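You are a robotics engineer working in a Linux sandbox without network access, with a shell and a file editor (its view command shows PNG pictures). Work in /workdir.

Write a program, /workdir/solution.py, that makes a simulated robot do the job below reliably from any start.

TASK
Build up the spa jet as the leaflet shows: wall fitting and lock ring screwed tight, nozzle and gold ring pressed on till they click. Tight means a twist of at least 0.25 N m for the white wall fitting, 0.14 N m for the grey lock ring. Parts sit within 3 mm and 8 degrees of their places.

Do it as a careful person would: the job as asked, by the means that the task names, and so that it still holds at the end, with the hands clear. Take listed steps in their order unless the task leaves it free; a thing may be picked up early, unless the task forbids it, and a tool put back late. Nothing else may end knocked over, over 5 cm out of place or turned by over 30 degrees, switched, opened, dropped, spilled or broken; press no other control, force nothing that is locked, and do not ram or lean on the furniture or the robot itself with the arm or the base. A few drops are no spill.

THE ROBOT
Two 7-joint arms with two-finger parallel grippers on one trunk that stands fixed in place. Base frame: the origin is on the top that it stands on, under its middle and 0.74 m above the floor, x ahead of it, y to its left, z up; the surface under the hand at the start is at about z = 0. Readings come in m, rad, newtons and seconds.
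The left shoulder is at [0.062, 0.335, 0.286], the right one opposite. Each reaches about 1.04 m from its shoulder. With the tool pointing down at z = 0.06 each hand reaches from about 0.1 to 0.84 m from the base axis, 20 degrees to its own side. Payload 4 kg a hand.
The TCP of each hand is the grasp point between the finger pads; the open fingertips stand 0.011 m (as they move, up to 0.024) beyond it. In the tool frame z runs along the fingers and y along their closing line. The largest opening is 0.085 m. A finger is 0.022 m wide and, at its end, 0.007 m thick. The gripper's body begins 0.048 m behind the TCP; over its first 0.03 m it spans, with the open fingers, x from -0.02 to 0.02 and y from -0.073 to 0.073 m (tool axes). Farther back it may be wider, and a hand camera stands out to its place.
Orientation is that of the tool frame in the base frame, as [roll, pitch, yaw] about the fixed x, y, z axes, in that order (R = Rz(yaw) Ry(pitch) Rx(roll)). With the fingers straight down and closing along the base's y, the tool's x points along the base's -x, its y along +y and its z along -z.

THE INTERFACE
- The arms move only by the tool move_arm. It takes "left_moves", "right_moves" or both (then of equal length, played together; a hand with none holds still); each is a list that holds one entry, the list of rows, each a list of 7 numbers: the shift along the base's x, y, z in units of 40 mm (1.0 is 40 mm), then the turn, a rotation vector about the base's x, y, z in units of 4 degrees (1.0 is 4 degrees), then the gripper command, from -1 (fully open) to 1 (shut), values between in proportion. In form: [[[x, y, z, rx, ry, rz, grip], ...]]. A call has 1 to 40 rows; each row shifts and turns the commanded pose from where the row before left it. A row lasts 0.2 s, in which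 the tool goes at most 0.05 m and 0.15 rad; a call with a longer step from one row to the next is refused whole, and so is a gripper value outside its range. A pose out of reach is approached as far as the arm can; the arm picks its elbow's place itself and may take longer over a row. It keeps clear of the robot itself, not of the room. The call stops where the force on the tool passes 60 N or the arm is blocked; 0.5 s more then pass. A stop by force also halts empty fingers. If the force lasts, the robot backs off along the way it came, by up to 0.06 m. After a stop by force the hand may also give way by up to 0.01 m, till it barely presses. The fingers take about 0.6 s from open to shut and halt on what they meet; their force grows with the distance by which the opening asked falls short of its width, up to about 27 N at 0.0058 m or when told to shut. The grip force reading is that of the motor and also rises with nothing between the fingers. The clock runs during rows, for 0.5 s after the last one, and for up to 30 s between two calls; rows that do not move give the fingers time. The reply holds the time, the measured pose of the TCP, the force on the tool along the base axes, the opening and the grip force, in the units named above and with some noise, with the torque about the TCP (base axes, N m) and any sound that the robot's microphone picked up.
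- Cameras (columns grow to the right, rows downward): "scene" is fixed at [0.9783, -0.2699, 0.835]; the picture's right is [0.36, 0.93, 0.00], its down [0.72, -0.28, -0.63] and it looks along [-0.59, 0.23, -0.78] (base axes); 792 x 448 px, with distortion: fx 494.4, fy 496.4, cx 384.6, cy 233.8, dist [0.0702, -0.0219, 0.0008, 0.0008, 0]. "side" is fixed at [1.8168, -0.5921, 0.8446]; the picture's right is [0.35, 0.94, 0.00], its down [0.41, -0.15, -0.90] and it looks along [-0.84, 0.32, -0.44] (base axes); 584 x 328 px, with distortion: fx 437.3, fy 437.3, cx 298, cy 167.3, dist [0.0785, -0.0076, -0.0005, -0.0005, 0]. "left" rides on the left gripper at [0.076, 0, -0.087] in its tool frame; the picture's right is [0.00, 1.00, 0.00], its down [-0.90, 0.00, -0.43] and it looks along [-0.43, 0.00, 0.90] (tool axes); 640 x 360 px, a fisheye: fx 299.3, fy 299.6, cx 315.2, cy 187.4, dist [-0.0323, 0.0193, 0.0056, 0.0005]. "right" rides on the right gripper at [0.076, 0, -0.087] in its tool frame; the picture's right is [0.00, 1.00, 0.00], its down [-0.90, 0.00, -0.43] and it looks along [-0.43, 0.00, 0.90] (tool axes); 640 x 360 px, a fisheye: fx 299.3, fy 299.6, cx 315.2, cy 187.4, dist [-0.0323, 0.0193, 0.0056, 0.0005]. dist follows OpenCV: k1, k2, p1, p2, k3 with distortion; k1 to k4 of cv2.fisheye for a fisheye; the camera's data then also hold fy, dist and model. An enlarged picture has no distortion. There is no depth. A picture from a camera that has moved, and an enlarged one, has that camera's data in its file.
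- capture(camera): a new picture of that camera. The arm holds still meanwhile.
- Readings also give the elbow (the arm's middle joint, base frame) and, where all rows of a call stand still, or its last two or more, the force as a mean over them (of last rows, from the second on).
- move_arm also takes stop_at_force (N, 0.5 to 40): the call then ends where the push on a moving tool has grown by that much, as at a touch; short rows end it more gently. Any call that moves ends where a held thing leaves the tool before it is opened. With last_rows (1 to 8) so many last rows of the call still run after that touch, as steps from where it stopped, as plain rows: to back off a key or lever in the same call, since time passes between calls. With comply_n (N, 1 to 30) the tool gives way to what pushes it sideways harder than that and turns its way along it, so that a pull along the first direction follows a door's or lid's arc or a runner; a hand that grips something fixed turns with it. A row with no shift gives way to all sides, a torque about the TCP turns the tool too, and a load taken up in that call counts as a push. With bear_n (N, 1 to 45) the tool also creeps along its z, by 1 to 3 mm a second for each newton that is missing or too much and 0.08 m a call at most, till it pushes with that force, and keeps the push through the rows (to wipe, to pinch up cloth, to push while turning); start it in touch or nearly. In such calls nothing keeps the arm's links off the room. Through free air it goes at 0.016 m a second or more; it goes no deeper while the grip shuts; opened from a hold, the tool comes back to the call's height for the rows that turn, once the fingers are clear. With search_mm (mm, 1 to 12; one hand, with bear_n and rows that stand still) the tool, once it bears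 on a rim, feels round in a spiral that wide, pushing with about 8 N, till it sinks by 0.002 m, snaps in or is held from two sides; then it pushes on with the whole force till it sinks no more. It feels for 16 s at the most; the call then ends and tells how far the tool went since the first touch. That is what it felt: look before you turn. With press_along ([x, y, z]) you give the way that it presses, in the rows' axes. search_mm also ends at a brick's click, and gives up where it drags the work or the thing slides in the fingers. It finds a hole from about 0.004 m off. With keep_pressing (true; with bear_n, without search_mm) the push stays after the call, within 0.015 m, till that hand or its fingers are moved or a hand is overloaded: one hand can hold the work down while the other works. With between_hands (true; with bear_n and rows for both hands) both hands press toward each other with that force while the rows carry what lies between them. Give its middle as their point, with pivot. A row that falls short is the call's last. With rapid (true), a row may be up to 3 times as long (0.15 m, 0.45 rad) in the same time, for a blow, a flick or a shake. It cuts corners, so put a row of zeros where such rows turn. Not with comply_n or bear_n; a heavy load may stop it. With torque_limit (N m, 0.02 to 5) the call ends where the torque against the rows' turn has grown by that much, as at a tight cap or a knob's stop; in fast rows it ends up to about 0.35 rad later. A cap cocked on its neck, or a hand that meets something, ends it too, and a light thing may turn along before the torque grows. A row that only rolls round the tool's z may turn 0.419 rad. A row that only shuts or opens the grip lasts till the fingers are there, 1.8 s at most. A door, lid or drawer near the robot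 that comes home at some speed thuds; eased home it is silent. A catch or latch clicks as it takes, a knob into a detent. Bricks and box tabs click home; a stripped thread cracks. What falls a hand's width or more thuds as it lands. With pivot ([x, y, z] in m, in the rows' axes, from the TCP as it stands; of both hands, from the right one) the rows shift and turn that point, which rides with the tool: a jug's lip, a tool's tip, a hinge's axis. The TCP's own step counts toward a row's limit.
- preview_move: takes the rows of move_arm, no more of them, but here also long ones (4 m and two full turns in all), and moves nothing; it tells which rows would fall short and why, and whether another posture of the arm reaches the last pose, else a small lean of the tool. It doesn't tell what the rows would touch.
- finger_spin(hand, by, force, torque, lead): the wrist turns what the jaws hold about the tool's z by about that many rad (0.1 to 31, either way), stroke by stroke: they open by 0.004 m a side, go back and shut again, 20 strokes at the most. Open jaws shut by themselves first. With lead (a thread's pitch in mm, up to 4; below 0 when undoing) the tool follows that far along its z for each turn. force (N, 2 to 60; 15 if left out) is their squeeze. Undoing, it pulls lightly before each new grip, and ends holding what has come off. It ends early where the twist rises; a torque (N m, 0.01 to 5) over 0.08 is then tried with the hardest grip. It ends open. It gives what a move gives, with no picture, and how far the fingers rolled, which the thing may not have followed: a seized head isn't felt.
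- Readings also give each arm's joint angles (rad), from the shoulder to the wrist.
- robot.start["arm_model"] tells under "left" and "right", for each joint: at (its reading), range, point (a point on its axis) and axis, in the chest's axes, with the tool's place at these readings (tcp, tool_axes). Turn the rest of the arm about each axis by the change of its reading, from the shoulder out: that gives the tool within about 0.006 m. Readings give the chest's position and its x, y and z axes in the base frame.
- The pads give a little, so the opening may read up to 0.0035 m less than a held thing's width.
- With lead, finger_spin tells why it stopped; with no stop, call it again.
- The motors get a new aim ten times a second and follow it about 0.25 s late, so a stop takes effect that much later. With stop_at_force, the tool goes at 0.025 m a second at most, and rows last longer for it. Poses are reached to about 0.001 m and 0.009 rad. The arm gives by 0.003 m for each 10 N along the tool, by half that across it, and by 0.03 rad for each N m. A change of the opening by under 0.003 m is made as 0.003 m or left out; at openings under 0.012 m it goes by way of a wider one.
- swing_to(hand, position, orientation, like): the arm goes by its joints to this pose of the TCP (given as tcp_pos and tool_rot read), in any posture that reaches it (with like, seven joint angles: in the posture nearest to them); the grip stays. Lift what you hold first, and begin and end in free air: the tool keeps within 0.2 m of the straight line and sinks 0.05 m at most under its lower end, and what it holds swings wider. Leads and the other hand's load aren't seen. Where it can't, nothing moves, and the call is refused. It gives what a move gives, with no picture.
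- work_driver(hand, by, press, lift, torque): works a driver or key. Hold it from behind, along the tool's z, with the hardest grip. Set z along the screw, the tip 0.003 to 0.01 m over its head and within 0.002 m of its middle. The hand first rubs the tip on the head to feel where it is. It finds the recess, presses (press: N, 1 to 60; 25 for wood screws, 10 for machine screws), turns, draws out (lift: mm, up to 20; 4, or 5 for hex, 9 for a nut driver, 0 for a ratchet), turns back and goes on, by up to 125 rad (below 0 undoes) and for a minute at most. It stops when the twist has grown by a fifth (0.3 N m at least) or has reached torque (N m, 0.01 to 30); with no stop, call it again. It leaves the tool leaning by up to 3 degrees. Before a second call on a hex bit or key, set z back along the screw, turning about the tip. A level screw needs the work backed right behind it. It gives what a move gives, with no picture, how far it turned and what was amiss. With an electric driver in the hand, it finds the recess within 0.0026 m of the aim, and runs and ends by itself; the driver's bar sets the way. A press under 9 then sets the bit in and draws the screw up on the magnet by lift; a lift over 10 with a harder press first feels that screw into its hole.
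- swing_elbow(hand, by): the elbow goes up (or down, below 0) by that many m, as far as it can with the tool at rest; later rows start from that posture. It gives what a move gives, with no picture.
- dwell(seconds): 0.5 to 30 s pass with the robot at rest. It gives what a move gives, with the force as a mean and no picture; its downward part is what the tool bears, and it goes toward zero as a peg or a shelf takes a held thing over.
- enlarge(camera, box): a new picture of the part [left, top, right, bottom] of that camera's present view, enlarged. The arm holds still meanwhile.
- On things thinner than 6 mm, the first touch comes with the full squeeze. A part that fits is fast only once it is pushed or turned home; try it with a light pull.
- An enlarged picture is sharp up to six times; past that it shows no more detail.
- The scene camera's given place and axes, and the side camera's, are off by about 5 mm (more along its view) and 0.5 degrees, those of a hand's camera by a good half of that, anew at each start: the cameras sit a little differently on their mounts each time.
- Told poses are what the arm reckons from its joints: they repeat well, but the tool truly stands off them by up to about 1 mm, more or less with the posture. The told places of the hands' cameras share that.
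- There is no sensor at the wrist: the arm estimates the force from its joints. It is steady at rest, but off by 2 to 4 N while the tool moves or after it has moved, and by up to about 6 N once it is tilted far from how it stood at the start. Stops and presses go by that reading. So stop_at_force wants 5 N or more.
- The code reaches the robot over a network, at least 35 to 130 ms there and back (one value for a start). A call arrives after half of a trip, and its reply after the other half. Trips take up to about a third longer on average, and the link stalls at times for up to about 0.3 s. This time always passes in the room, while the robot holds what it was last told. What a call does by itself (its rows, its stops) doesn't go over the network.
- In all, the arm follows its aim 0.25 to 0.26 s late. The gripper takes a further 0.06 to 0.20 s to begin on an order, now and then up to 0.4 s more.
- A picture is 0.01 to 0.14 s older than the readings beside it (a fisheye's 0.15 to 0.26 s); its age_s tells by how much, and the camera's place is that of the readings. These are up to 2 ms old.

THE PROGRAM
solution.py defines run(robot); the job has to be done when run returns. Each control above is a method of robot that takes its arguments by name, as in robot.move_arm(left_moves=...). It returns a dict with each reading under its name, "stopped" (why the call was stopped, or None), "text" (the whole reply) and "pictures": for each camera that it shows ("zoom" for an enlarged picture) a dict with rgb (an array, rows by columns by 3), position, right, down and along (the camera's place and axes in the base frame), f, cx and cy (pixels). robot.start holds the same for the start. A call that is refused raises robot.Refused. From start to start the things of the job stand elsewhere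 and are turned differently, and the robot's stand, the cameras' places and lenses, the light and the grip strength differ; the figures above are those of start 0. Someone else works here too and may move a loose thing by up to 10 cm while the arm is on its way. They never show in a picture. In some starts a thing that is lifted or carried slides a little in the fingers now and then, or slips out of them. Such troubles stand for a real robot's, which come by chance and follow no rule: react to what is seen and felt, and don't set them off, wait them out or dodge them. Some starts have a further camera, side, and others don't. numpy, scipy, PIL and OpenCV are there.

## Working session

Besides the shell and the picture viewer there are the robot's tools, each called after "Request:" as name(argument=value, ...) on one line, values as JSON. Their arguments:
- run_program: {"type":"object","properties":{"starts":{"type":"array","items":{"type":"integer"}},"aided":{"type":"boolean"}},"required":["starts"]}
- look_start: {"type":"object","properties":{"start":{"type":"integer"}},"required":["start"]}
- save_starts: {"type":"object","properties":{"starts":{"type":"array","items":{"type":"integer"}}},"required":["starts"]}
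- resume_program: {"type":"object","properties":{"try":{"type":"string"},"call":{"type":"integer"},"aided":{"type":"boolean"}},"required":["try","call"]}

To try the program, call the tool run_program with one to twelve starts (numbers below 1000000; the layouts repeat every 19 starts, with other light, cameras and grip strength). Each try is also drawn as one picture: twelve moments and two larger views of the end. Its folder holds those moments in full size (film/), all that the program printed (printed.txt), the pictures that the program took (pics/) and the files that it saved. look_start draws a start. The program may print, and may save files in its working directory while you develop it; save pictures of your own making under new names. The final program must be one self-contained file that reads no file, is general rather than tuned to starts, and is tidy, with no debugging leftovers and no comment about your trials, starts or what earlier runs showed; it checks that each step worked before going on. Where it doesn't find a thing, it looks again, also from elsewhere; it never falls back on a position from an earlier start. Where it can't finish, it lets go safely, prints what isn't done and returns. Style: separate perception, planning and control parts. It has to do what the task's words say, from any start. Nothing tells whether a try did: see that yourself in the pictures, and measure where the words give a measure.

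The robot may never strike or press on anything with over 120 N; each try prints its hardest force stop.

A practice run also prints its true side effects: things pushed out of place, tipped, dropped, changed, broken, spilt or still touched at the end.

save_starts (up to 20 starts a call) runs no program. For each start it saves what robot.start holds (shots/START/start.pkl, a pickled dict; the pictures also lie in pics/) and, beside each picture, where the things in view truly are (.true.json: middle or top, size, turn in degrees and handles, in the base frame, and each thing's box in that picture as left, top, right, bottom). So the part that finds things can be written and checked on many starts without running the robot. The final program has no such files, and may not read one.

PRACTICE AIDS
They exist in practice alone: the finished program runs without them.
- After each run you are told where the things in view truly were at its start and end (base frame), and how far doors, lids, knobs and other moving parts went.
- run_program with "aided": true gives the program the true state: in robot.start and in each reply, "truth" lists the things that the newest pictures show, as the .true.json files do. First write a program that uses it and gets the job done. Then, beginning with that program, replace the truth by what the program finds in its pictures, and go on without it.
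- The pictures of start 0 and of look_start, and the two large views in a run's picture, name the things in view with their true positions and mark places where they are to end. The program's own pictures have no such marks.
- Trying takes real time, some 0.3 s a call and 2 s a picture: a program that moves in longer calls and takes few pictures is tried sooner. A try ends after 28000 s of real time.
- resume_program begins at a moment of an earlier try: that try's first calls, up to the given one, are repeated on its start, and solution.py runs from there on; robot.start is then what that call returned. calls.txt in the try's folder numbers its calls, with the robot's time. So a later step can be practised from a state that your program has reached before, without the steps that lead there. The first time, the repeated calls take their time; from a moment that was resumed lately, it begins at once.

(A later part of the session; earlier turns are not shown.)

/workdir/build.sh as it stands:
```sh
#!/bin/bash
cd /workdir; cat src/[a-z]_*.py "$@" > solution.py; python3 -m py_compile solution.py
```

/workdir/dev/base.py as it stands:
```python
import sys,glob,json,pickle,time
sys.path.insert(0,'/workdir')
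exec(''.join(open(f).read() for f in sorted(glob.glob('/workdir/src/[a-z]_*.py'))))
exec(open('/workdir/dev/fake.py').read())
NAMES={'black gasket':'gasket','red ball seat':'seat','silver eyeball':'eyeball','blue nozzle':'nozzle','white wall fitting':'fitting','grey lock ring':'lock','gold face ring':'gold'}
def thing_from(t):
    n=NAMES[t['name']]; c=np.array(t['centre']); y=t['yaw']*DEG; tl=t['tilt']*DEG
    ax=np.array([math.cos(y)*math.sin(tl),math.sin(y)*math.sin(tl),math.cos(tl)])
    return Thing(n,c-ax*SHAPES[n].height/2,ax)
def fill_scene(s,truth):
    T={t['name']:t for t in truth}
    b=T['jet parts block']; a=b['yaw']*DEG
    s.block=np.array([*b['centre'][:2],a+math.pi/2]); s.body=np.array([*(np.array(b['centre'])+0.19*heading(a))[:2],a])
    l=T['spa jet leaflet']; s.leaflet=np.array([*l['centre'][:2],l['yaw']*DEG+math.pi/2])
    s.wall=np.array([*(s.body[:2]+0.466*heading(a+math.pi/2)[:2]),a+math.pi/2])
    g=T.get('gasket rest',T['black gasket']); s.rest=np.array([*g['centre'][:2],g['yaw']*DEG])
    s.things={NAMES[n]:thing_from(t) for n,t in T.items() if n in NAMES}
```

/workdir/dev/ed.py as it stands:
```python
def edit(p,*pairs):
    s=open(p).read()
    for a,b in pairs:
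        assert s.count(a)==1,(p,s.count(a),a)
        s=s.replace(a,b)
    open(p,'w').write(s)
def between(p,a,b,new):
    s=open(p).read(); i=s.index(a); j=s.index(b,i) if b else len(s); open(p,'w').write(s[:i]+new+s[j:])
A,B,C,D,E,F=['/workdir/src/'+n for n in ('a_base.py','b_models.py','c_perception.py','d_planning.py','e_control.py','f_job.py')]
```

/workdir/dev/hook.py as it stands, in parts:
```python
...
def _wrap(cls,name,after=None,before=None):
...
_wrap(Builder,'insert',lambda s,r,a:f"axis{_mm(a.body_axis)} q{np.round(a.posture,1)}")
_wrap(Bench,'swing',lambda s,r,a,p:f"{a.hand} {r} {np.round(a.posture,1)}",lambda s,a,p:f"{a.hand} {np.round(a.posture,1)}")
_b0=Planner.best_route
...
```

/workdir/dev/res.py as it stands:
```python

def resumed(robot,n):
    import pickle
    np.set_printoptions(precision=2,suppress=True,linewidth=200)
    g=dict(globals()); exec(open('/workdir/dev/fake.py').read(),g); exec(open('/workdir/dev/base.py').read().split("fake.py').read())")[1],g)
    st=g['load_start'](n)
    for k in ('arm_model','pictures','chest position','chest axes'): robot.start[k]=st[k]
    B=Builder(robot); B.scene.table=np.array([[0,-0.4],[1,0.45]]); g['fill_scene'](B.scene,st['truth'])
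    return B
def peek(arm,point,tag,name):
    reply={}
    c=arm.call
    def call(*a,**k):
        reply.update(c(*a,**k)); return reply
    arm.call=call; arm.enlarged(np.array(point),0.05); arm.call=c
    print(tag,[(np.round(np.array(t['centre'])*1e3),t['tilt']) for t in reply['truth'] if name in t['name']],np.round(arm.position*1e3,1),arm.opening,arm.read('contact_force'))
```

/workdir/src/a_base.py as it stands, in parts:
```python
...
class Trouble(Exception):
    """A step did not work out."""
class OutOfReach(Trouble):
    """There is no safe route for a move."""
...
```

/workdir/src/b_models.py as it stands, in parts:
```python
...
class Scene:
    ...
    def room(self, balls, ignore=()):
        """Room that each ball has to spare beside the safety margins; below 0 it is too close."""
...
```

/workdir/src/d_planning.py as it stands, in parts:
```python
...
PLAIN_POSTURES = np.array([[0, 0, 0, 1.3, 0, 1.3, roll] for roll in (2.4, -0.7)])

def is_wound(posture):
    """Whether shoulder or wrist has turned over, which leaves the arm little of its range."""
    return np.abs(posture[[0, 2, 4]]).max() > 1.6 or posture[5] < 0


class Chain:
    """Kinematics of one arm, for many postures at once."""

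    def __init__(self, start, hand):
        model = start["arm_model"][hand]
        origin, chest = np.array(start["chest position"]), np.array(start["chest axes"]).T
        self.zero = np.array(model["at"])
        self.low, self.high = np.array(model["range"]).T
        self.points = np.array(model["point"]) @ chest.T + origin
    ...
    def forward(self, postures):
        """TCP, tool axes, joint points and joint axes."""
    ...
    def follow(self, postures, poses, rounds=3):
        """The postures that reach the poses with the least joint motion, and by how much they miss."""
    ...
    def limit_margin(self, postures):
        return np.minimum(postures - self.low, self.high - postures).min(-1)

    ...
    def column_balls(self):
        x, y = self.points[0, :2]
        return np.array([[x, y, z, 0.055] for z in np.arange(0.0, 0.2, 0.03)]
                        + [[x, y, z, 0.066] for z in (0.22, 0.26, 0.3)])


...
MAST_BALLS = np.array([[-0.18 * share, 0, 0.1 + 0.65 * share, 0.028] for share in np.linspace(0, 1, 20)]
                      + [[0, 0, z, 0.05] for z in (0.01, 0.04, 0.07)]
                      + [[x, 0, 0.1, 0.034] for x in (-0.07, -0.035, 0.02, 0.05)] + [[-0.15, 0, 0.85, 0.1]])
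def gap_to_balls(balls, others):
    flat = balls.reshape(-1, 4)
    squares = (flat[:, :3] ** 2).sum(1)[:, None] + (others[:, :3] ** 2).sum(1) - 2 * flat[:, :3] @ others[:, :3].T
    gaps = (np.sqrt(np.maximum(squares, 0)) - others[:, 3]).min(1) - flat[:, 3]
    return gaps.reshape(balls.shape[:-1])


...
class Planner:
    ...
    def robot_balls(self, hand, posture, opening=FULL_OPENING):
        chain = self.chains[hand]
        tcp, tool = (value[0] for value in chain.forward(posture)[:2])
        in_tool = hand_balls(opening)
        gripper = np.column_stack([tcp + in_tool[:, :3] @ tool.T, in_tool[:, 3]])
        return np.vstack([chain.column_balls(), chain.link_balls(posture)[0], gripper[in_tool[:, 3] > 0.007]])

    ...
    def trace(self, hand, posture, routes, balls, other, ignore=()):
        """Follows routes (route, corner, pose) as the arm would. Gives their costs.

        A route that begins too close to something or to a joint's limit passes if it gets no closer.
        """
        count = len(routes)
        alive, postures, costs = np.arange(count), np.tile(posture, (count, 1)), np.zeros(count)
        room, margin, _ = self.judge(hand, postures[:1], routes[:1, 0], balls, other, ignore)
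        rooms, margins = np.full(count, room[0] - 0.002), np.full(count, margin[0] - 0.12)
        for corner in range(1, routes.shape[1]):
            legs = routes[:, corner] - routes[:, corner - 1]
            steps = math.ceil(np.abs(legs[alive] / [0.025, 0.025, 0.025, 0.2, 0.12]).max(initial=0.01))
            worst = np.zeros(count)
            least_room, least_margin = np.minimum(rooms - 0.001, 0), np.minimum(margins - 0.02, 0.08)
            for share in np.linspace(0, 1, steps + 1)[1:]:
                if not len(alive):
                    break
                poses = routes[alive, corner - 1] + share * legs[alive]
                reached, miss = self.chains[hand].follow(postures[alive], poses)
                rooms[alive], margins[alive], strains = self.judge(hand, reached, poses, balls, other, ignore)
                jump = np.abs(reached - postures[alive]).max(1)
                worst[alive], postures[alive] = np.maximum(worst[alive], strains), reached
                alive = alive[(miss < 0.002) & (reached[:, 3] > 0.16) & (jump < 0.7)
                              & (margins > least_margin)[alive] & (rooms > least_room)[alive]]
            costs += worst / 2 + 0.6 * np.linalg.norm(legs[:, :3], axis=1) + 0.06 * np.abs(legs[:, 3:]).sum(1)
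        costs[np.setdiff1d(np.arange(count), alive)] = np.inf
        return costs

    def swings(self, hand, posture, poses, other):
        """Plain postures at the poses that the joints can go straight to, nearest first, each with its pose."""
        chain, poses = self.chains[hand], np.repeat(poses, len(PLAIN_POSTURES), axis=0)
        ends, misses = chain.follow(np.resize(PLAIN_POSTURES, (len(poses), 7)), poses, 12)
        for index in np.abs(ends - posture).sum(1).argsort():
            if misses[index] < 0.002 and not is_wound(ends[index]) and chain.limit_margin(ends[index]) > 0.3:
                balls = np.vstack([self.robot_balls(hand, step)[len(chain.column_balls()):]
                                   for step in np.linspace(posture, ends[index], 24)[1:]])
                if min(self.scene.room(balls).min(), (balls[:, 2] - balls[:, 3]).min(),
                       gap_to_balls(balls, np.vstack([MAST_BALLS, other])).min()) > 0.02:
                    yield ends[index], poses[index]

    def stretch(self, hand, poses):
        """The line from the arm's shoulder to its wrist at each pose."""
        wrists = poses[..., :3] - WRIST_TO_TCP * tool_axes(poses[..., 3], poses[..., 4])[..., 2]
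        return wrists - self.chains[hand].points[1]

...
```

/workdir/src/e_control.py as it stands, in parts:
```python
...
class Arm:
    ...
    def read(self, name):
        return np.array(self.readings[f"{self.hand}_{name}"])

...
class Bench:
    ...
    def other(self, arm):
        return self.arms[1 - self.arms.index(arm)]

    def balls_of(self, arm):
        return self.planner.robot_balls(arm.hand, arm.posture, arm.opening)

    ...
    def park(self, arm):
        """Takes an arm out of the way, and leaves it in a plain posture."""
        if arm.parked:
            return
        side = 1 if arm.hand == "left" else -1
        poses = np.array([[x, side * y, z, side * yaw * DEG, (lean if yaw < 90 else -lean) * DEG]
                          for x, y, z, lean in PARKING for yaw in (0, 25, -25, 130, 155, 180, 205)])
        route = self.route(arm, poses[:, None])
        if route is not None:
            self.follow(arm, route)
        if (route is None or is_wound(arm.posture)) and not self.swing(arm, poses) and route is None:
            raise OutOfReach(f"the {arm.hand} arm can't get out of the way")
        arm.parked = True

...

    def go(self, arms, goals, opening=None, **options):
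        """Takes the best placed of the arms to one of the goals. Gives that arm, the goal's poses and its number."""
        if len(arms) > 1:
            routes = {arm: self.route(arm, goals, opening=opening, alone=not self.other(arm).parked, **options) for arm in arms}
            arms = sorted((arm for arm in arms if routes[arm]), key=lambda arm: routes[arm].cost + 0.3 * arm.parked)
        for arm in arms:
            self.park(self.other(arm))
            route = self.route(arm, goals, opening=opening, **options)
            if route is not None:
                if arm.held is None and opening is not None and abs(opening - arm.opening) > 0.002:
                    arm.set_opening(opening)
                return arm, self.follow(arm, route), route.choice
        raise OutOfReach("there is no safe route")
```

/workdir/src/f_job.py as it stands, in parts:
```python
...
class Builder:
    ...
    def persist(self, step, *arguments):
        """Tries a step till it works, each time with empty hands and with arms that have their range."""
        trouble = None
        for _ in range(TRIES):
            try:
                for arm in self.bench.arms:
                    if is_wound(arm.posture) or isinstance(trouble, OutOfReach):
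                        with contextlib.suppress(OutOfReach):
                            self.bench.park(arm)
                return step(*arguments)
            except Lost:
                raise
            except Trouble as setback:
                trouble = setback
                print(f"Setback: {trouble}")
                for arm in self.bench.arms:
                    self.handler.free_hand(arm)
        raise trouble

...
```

```bash
cd /workdir && cat > /tmp/e.py <<'EOF'
exec(open('/workdir/dev/ed.py').read())
between(D,'    def swings(','    def stretch(','''    def unwinding(self, hand, posture, poses, other):
        """Postures in short steps that lead to a plain one at one of the poses, well clear of everything; or None."""
        chain, poses = self.chains[hand], np.repeat(poses, len(PLAIN_POSTURES), axis=0)
        ends, misses = chain.follow(np.resize(PLAIN_POSTURES, (len(poses), 7)), poses, 12)
        ends = ends[(misses < 0.002) & (winding(ends) == 0) & (chain.limit_margin(ends) > 0.3)]
        fixed, links = np.vstack([MAST_BALLS, other]), len(chain.column_balls())
        for end in sorted(ends, key=lambda end: np.abs(end - posture).sum()):
            balls = np.array([self.robot_balls(hand, step) for step in np.linspace(posture, end, 24)[1:]])
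            moving, gripper = balls[:, links:], balls[:, links + 12:]
            if min(self.scene.room(moving).min(), (moving[..., 2] - moving[..., 3]).min(), gap_to_balls(moving, fixed).min(),
                   gap_to_balls(gripper, chain.column_balls()).min()) > 0.025:
                return np.linspace(posture, end, math.ceil(np.abs(end - posture).max() / 0.5) + 1)[1:]
        return None

''')
between(D,'def is_wound(','class Chain','''def winding(postures):
    """By how much shoulder or wrist have turned over, which leaves the arm little of its range."""
    return np.maximum(np.abs(postures[..., [0, 2, 4]]) - 1.7, 0).sum(-1) + np.maximum(-postures[..., 5], 0)


''')
edit(D,('''        costs[np.setdiff1d''','''        costs += winding(postures)
        costs[np.setdiff1d'''))
between(E,'        if (route is None or is_wound','    def go(self','''        unwound = (route is None or winding(arm.posture) > 0) and self.unwind(arm, poses)
        if route is None and not unwound:
            raise OutOfReach(f"the {arm.hand} arm can't get out of the way")
        arm.parked = True

    def unwind(self, arm, poses):
        """Swings an arm into a plain posture at one of the poses. Tells whether it got there.

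        The steps are short, so that the robot has no reason to pick a way of its own.
        """
        steps = self.planner.unwinding(arm.hand, arm.posture, poses, self.balls_of(self.other(arm)))
        if steps is None:
            return False
        for posture, position, axes in zip(steps, *self.planner.chains[arm.hand].forward(steps)[:2]):
            reply = arm.call("swing_to", hand=arm.hand, position=position.tolist(), like=posture.tolist(),
                             orientation=Rotation.from_matrix(axes).as_euler("xyz").tolist())
            if reply["stopped"] or np.abs(arm.posture - posture).max() > 0.5:
                raise Trouble(f"the {arm.hand} arm has not swung as planned")
        return True

''')
edit(F,('if is_wound(arm.posture) or','if winding(arm.posture) > 0 or'))
edit('/workdir/dev/hook.py',("_wrap(Bench,'swing',","_wrap(Bench,'unwind',"))
EOF
python3 /tmp/e.py; cat > dev/e10.py <<'EOF'

def run(robot):
    B=resumed(robot,5); b=B.bench; a=b.arms[0]; c=a.call
    def call(k,**kw):
        r=c(k,**kw)
        if k=='swing_to': print(r['time_s'],np.array(kw['like']),a.posture,a.position)
        return r
    a.call=call; print(a.posture); b.park(a); print(a.pose)
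EOF
./build.sh dev/res.py dev/e10.py
```

```text
(no output)
```

Request:
resume_program(try="029_start5", call=84)

```text
start 5: the program ran to its end; ended at 146 s after 1 calls; force stops 0; side effects: none; picture: runs/032_start5/film.png
truly, at the start (base frame, m): black gasket middle [0.27, 0.037, 0.011], turned -17.0 degrees; red ball seat middle [0.657, -0.133, 0.009], turned 99.0 degrees; silver eyeball middle [0.423, -0.136, 0.021], turned -21.0 degrees; blue nozzle middle [0.529, 0.064, 0.009], turned 8.0 degrees; white wall fitting middle [0.281, 0.14, 0.018], turned 102.0 degrees; grey lock ring middle [0.787, -0.061, 0.015], turned -165.0 degrees; gold face ring middle [0.927, -0.148, 0.009], turned 70.0 degrees; jet parts block middle [0.41, -0.016, 0.008], turned 0.0 degrees; gasket rest middle [0.27, 0.037, 0.004], turned -17.0 degrees; spa jet leaflet middle [0.73, 0.218, 0.133], turned -8.0 degrees
truly, at the end (base frame, m): black gasket middle [0.27, 0.037, 0.011], turned -17.0 degrees; red ball seat middle [0.657, -0.133, 0.009], turned 99.0 degrees; silver eyeball middle [0.423, -0.136, 0.021], turned -21.0 degrees; blue nozzle middle [0.488, -0.054, 0.017], turned 139.0 degrees; white wall fitting middle [0.281, 0.14, 0.018], turned 102.0 degrees; grey lock ring middle [0.787, -0.061, 0.015], turned -165.0 degrees; gold face ring middle [0.927, -0.148, 0.009], turned 70.0 degrees
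[ 2.22  0.41  2.94  1.1   2.44 -1.42 -2.74]
[ 0.55  0.36  0.68 -2.71 -1.4 ]
```

Request:
resume_program(try="026_start5", call=138)

```text
start 5: the program ran to its end; ended at 219 s after 4 calls; force stops 0; side effects: none; picture: runs/033_start5/film.png
truly, at the start (base frame, m): black gasket middle [0.27, 0.037, 0.011], turned -17.0 degrees; red ball seat middle [0.657, -0.133, 0.009], turned 99.0 degrees; silver eyeball middle [0.423, -0.136, 0.021], turned -21.0 degrees; blue nozzle middle [0.529, 0.064, 0.009], turned 8.0 degrees; white wall fitting middle [0.281, 0.14, 0.018], turned 102.0 degrees; grey lock ring middle [0.787, -0.061, 0.015], turned -165.0 degrees; gold face ring middle [0.927, -0.148, 0.009], turned 70.0 degrees; jet parts block middle [0.41, -0.016, 0.008], turned 0.0 degrees; gasket rest middle [0.27, 0.037, 0.004], turned -17.0 degrees; spa jet leaflet middle [0.73, 0.218, 0.133], turned -8.0 degrees
truly, at the end (base frame, m): black gasket middle [0.6, -0.016, 0.087], turned -16.0 degrees; red ball seat middle [0.657, -0.133, 0.009], turned 99.0 degrees; silver eyeball middle [0.423, -0.136, 0.021], turned -21.0 degrees; blue nozzle middle [0.6, -0.016, 0.072], turned 28.0 degrees; white wall fitting middle [0.281, 0.14, 0.018], turned 102.0 degrees; grey lock ring middle [0.787, -0.061, 0.015], turned -165.0 degrees; gold face ring middle [0.927, -0.148, 0.009], turned 70.0 degrees
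[ 1.33  0.4   0.79  2.32  2.62 -0.59 -1.18]
212.5 [ 1.05  0.29  0.5   2.02  2.19 -0.11 -1.11] [ 1.1   0.3   0.58  2.02  2.13 -0.14 -1.06] [0.53 0.   0.27]
214.7 [ 0.77  0.17  0.21  1.73  1.75  0.38 -1.03] [ 0.75  0.17  0.2   1.73  1.75  0.38 -1.03] [0.67 0.07 0.53]
216.9 [ 0.48  0.06 -0.08  1.44  1.32  0.86 -0.96] [ 0.52  0.05 -0.04  1.44  1.32  0.85 -0.96] [0.64 0.23 0.69]
219.1 [ 0.2  -0.05 -0.37  1.14  0.89  1.34 -0.89] [ 0.24 -0.06 -0.34  1.15  0.9   1.34 -0.9 ] [0.52 0.3  0.72]
[ 0.52  0.3   0.72 -2.71 -1.14]
```

```bash
cd /workdir && cat build.sh && wc -l src/* && cat src/a_base.py src/b_models.py
```

```text
#!/bin/bash
cd /workdir; cat src/[a-z]_*.py "$@" > solution.py; python3 -m py_compile solution.py
    97 src/a_base.py
   215 src/b_models.py
   499 src/c_perception.py
   426 src/d_planning.py
   230 src/e_control.py
   496 src/f_job.py
  1963 total
"""Builds up the spa jet: nozzle, gasket, wall fitting, ball seat, eyeball, lock ring, gold ring.

The file has five parts: the models of things and tool, perception, planning, control, and the job.
Lengths are in metres and angles in radians, in the robot's base frame unless a name says otherwise.
A tool pose is (x, y, z, yaw, lean): the jaws' closing line is always level, yaw is the heading of
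the hand's camera, and lean tips the fingers from straight down toward that heading.
"""
import contextlib
import copy
import math
from dataclasses import dataclass, field

import cv2
import numpy as np
from scipy.optimize import least_squares
from scipy.spatial.transform import Rotation

MM = 0.001
DEG = math.pi / 180
UP = np.array([0.0, 0.0, 1.0])
HANDS = ("left", "right")

FULL_OPENING = 0.085
PAD_HALF_WIDTH = 0.011
ARM_GIVE = 0.0003  # along the tool, for each newton
CAMERA_IN_TOOL = np.array([0.076, 0.0, -0.087])
CAMERA_AXES = np.array([[0.0, -0.902, -0.431], [1.0, 0.0, 0.0], [0.0, -0.431, 0.902]])


class Trouble(Exception):
    """A step did not work out."""


class OutOfReach(Trouble):
    """There is no safe route for a move."""


class Lost(Trouble):
    """A thing can't be found, so that trying again is of no use."""


def unit(vector):
    return np.asarray(vector, float) / np.linalg.norm(vector)


def heading(angle):
    return np.array([math.cos(angle), math.sin(angle), 0.0])


def wrap(angle):
    return (angle + math.pi) % (2 * math.pi) - math.pi


def turn(rotation_vector):
    return Rotation.from_rotvec(rotation_vector).as_matrix()


def ring(radius, height, count):
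    angles = (np.arange(count) + 0.5) * 2 * math.pi / count
    return np.column_stack([radius * np.cos(angles), radius * np.sin(angles), np.full(count, height)])


def lattice(*values):
    """All combinations of the values, one to a row."""
    return np.stack(np.meshgrid(*values, indexing="ij"), -1).reshape(-1, len(values))


def tool_axes(yaw, lean):
    """The tool's x, y and z as the columns of a matrix (or of many, for arrays of angles)."""
    cy, sy, cl, sl = np.broadcast_arrays(np.cos(yaw), np.sin(yaw), np.cos(lean), np.sin(lean))
    x = np.stack([-cy * cl, -sy * cl, -sl], -1)
    y = np.stack([-sy, cy, 0 * cy], -1)
    z = np.stack([cy * sl, sy * sl, -cl], -1)
    return np.stack([x, y, z], -1)


def pose_at(point, yaw, lean, in_tool=(0, 0, 0)):
    """The tool pose that puts a point of the tool frame at a point of the base frame."""
    return np.array([*(np.asarray(point) - tool_axes(yaw, lean) @ in_tool), yaw, lean])


def shifted(pose, shift):
    return np.array([*(pose[:3] + shift), *pose[3:]])


def backed_off(pose, distance):
    return shifted(pose, -distance * tool_axes(*pose[3:])[:, 2])


def fingertip_reach(opening):
    """How far the fingertips stand beyond the TCP: they swing forward as the jaws close."""
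    return math.sqrt(0.057 ** 2 - (opening / 2 - 0.0052) ** 2) - 0.0326


def tips_at(point, yaw, opening):
    """The pose, pointing straight down, with a point midway between the fingertips."""
    return pose_at(point, yaw, 0, [0, 0, fingertip_reach(opening)])


# ======================================================================================
# Models of the things
# ======================================================================================

TABLE, RED, BLUE, GOLD, WOOD, WHITE, GREY, BLACK, HIDDEN = range(9)


class Shape:
    """A turned part. Its outline is (radius, height) in mm, from the foot up the outside and down the inside."""
    CELL = 0.2 * MM
    SPACING = 1.5 * MM

    def __init__(self, outline, colours=(), tilts=(0,), plain_below=-1):
        self.outline = np.array(outline, float) * MM
        self.radius, self.height = self.outline.max(0)
        self.colours, self.tilts = colours, np.array(tilts) * DEG
        solid = np.zeros((int(self.height / self.CELL) + 5, int(self.radius / self.CELL) + 5), np.uint8)
        cv2.fillPoly(solid, [np.round(self.outline / self.CELL).astype(np.int32) + [0, 2]], 1)
        self.solid = cv2.erode(solid, np.ones((3, 3), np.uint8)).astype(bool)
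        sides = np.roll(self.outline, -1, 0) - self.outline
        lengths, slopes = np.linalg.norm(sides, axis=1), np.arctan2(sides[:, 1], sides[:, 0])
        faces = np.array([[*(corner + share * side), *side[::-1] * [1, -1] / length]
                          for corner, side, length in zip(self.outline, sides, lengths)
                          for share in np.arange(0.5, max(1, length / self.SPACING)) * min(1, self.SPACING / length)])
        self.faces = faces[(np.abs(faces[:, 2]) > 0.05) & (faces[:, 1] > plain_below * MM)]
        sharp = (np.abs(wrap(slopes - np.roll(slopes, 1))) > 20 * DEG) & (self.outline[:, 1] > plain_below * MM)
        self.creases = np.vstack([ring(radius, height, math.ceil(2 * math.pi * radius / self.SPACING))
                                  for radius, height in self.outline[sharp]])

    def contains(self, points):
        rows = np.clip((points[..., 2] / self.CELL + 2.5).astype(int), 0, len(self.solid) - 1)
        columns = np.minimum((np.hypot(points[..., 0], points[..., 1]) / self.CELL + 0.5).astype(int),
                             self.solid.shape[1] - 1)
        return self.solid[rows, columns]

    def edges(self, eye):
        """Points on the creases and on the silhouette as seen from an eye, and the edges' directions there."""
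        radius, height, outward, upward = self.faces.T
        cosine = (radius - upward * (eye[2] - height) / outward) / max(math.hypot(*eye[:2]), 1e-6)
        grazing = np.abs(cosine) < 1
        angles = math.atan2(eye[1], eye[0]) + np.outer([1, -1], np.arccos(cosine[grazing])).ravel()
        faces = np.tile(self.faces[grazing], (2, 1))
        radial = np.column_stack([np.cos(angles), np.sin(angles), 0 * angles])
        points, normals = (radial * faces[:, [index]] + UP * faces[:, [index + 1]] for index in (0, 2))
        directions = np.vstack([np.cross(UP, self.creases), np.cross(normals, eye - points)])
        return np.vstack([self.creases, points]), directions / np.linalg.norm(directions, axis=1)[:, None]

    def foot_level(self, tilt):
        """How high the middle of the foot is over what the part rests on."""
        return (self.outline[:, 0] * math.sin(tilt) - self.outline[:, 1] * math.cos(tilt)).max()


BALL = [(12.5 * math.sin(angle), 17.3 - 12.5 * math.cos(angle)) for angle in np.linspace(34, 146, 13) * DEG]
SHAPES = {
    "body": Shape([(6.1, 55), (22, 55), (22, 79), (29, 79), (29, 84), (22.2, 84), (22.2, 86), (21.2, 87), (19.7, 87),
                   (18.8, 86.2), (18.8, 66), (7.6, 66), (6.1, 64.4)], plain_below=60),
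    "nozzle": Shape([(3, 0), (4.7, 0), (5.8, 1), (5.8, 11.2), (8.2, 11.2), (8.2, 17.2), (6, 17.2), (6, 33.2), (5.2, 34),
                     (3, 34)], (BLUE,), (90, 0, 180)),
    "gasket": Shape([(23.4, 0), (29, 0), (29, 5), (23.4, 5), (22.6, 4.1), (22.6, 0.9)], (BLACK,)),
    "fitting": Shape([(15, 0), (17, 0), (18, 1), (18, 14), (28.2, 14), (28.2, 20.5), (20.6, 20.5), (20.6, 33.9), (19.6, 35),
                      (17.2, 35), (16.4, 33.7), (16.4, 20.7), (9.4, 20.7), (9.4, 14.5), (15, 14.5)],
                     (WHITE,), (0, 180, 53, 119)),
    "seat": Shape([(7.7, 0), (15.3, 0), (16.05, 0.9), (16.05, 18), (12.8, 18), (7.7, 13)], (RED,), (0, 180, 90)),
    "eyeball": Shape([(4.4, 0), (6.9, 0), *BALL, (6.9, 41.5), (5.9, 42.5), (4.4, 42.5)],
                     (WHITE, GREY, BLACK, WOOD, GOLD), (0, 103, 180, 68)),
    "lock": Shape([(21, 0), (25, 0), (25, 29.5), (11, 29.5), (13, 24), (21, 18)], (GREY,), (0, 180, 90)),
    "gold": Shape([(25.3, 0), (28.9, 0), (28.9, 11.8), (27.6, 14.8), (15, 17.8), (12.4, 16.5), (12.4, 11.3), (25.3, 11.3)],
                  (GOLD,), (0, 180, 90)),
}
FLANGE_HEIGHT = 0.084
# Boxes as half length, half width and height. The air pipe runs beside the water pipe, on the body's left.
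BOARD, BLOCK, REST = (0.085, 0.05, 0.012), (0.07, 0.03, 0.015), (0.04, 0.018, 0.008)
WATER_PIPE, AIR_PIPE = (0.071, 0.018, 0.05), (0.051, 0.011, 0.06)
AIR_PIPE_OFFSET = 0.027
PARTS = ("nozzle", "gasket", "fitting", "seat", "eyeball", "lock", "gold")


@dataclass
class Thing:
    """Where a part is: the middle of its foot, the direction from its foot to its top, and how sure that is."""
    name: str
    foot: np.ndarray
    axis: np.ndarray = field(default_factory=UP.copy)
    doubt: float = 0.0

    @property
    def shape(self):
        return SHAPES[self.name]

    @property
    def middle(self):
        return self.at(self.shape.height / 2)

    @property
    def tilt(self):
        return math.acos(np.clip(self.axis[2], -1, 1))

    @property
    def top(self):
        return self.foot[2] + self.shape.foot_level(math.pi - self.tilt)

    @property
    def bottom(self):
        return self.foot[2] - self.shape.foot_level(self.tilt)

    @property
    def direction(self):
        """The heading that its top is tilted toward."""
        return math.atan2(self.axis[1], self.axis[0])

    @property
    def resting_tilt(self):
        """The nearest of the tilts that it can rest with."""
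        return self.shape.tilts[np.abs(self.shape.tilts - self.tilt).argmin()]

    @property
    def spread(self):
        """The radius about its middle that it may take up on the table."""
        return math.hypot(self.shape.radius, math.sin(self.tilt) * self.shape.height / 2) + self.doubt

    @property
    def axes(self):
        across = unit(np.cross(self.axis, np.eye(3)[np.abs(self.axis).argmin()]))
        return np.column_stack([across, np.cross(self.axis, across), self.axis])

    def at(self, height):
        return self.foot + height * self.axis

    def moved(self, rotation, shift):
        return Thing(self.name, rotation @ self.foot + shift, rotation @ self.axis, self.doubt)

    def shifted(self, shift):
        return self.moved(np.eye(3), shift)

    def turned(self, rotation_vector, pivot):
        rotation = turn(rotation_vector)
        return self.moved(rotation, pivot - rotation @ pivot)


def resting(name, middle, tilt=0.0, direction=0.0, level=0.0):
    """A part that rests with its middle over a point, its top tilted toward a direction."""
    shape, axis = SHAPES[name], math.sin(tilt) * heading(direction) + math.cos(tilt) * UP
    return Thing(name, np.array([*(middle[:2] - axis[:2] * shape.height / 2), level + shape.foot_level(tilt)]), axis)


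def gap_to_box(balls, place, half_length, half_width, height):
    x, y, yaw = place
    dx, dy = balls[..., 0] - x, balls[..., 1] - y
    sides = np.stack([np.abs(dx * math.cos(yaw) + dy * math.sin(yaw)) - half_length,
                      np.abs(dy * math.cos(yaw) - dx * math.sin(yaw)) - half_width, balls[..., 2] - height])
    return np.linalg.norm(np.maximum(sides, 0), axis=0) + np.minimum(sides.max(0), 0) - balls[..., 3]


def gap_to_cylinder(balls, centre, radius, height):
    sides = np.stack([np.hypot(balls[..., 0] - centre[0], balls[..., 1] - centre[1]) - radius, balls[..., 2] - height])
    return np.linalg.norm(np.maximum(sides, 0), axis=0) + np.minimum(sides.max(0), 0) - balls[..., 3]


class Scene:
    """What is known of the table. Places are (x, y, yaw); the yaws of leaflet and wall point to their backs."""

    def __init__(self):
        self.table = self.body = self.block = self.rest = self.leaflet = self.wall = None
        self.things = {}
        self.stack = [Thing("body", np.zeros(3))]

    @property
    def stack_top(self):
        return max(thing.top for thing in self.stack)

    @property
    def supports(self):
        """The flat things that a part may lie on, by name, each as its place and its box."""
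        flats = {"board": (self.body, BOARD), "block": (self.block, BLOCK), "rest": (self.rest, REST)}
        return {name: flat for name, flat in flats.items() if flat[0] is not None}

    @property
    def pipes(self):
        return [(self.body, WATER_PIPE), (self.body + AIR_PIPE_OFFSET * heading(self.body[2] + math.pi / 2), AIR_PIPE)]

    def levels_near(self, point, reach):
        """The heights of the supports within reach of a point, and the table's."""
        ball = np.array([*point[:2], 0, reach])
        return [box[2] for place, box in self.supports.values() if gap_to_box(ball, place, *box) < 0] + [0.0]

    def room_to_walls(self, balls):
        room = np.full(balls.shape[:-1], 1.0)
        if self.wall is not None:
            room = (self.wall[:2] - balls[..., :2]) @ heading(self.wall[2])[:2] - balls[..., 3] - 0.015
        if self.leaflet is not None:
            offset = balls[..., :2] - self.leaflet[:2]
            back, along = offset @ heading(self.leaflet[2])[:2], offset @ heading(self.leaflet[2] + math.pi / 2)[:2]
            z = balls[..., 2]
            section = np.maximum.reduce([0.495 * z - 0.869 * (back + 0.096), back - 0.096, z - 0.265])
            sides = np.stack([section, np.abs(along) - 0.21])
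            wedge = np.linalg.norm(np.maximum(sides, 0), axis=0) + np.minimum(sides.max(0), 0)
            room = np.minimum(room, wedge - balls[..., 3] - 0.012)
        return room

    def room_to_body(self, balls):
        return np.minimum.reduce([gap_to_box(balls, place, *box) - 0.003 for place, box in self.pipes]
                                 + [gap_to_cylinder(balls, self.body, 0.029, self.stack_top) - 0.005])

    def room(self, balls, ignore=()):
        """Room that each ball has to spare beside the safety margins; below 0 it is too close."""
        gaps = [self.room_to_walls(balls)]
        gaps += [gap_to_box(balls, place, *box) - 0.003 for name, (place, box) in self.supports.items() if name not in ignore]
        if self.body is not None:
            gaps.append(self.room_to_body(balls))
        for name, thing in self.things.items():
            if name not in ignore:
                gaps.append(gap_to_cylinder(balls, thing.middle, thing.spread, thing.top) - 0.004)
        return np.minimum.reduce(gaps)
```

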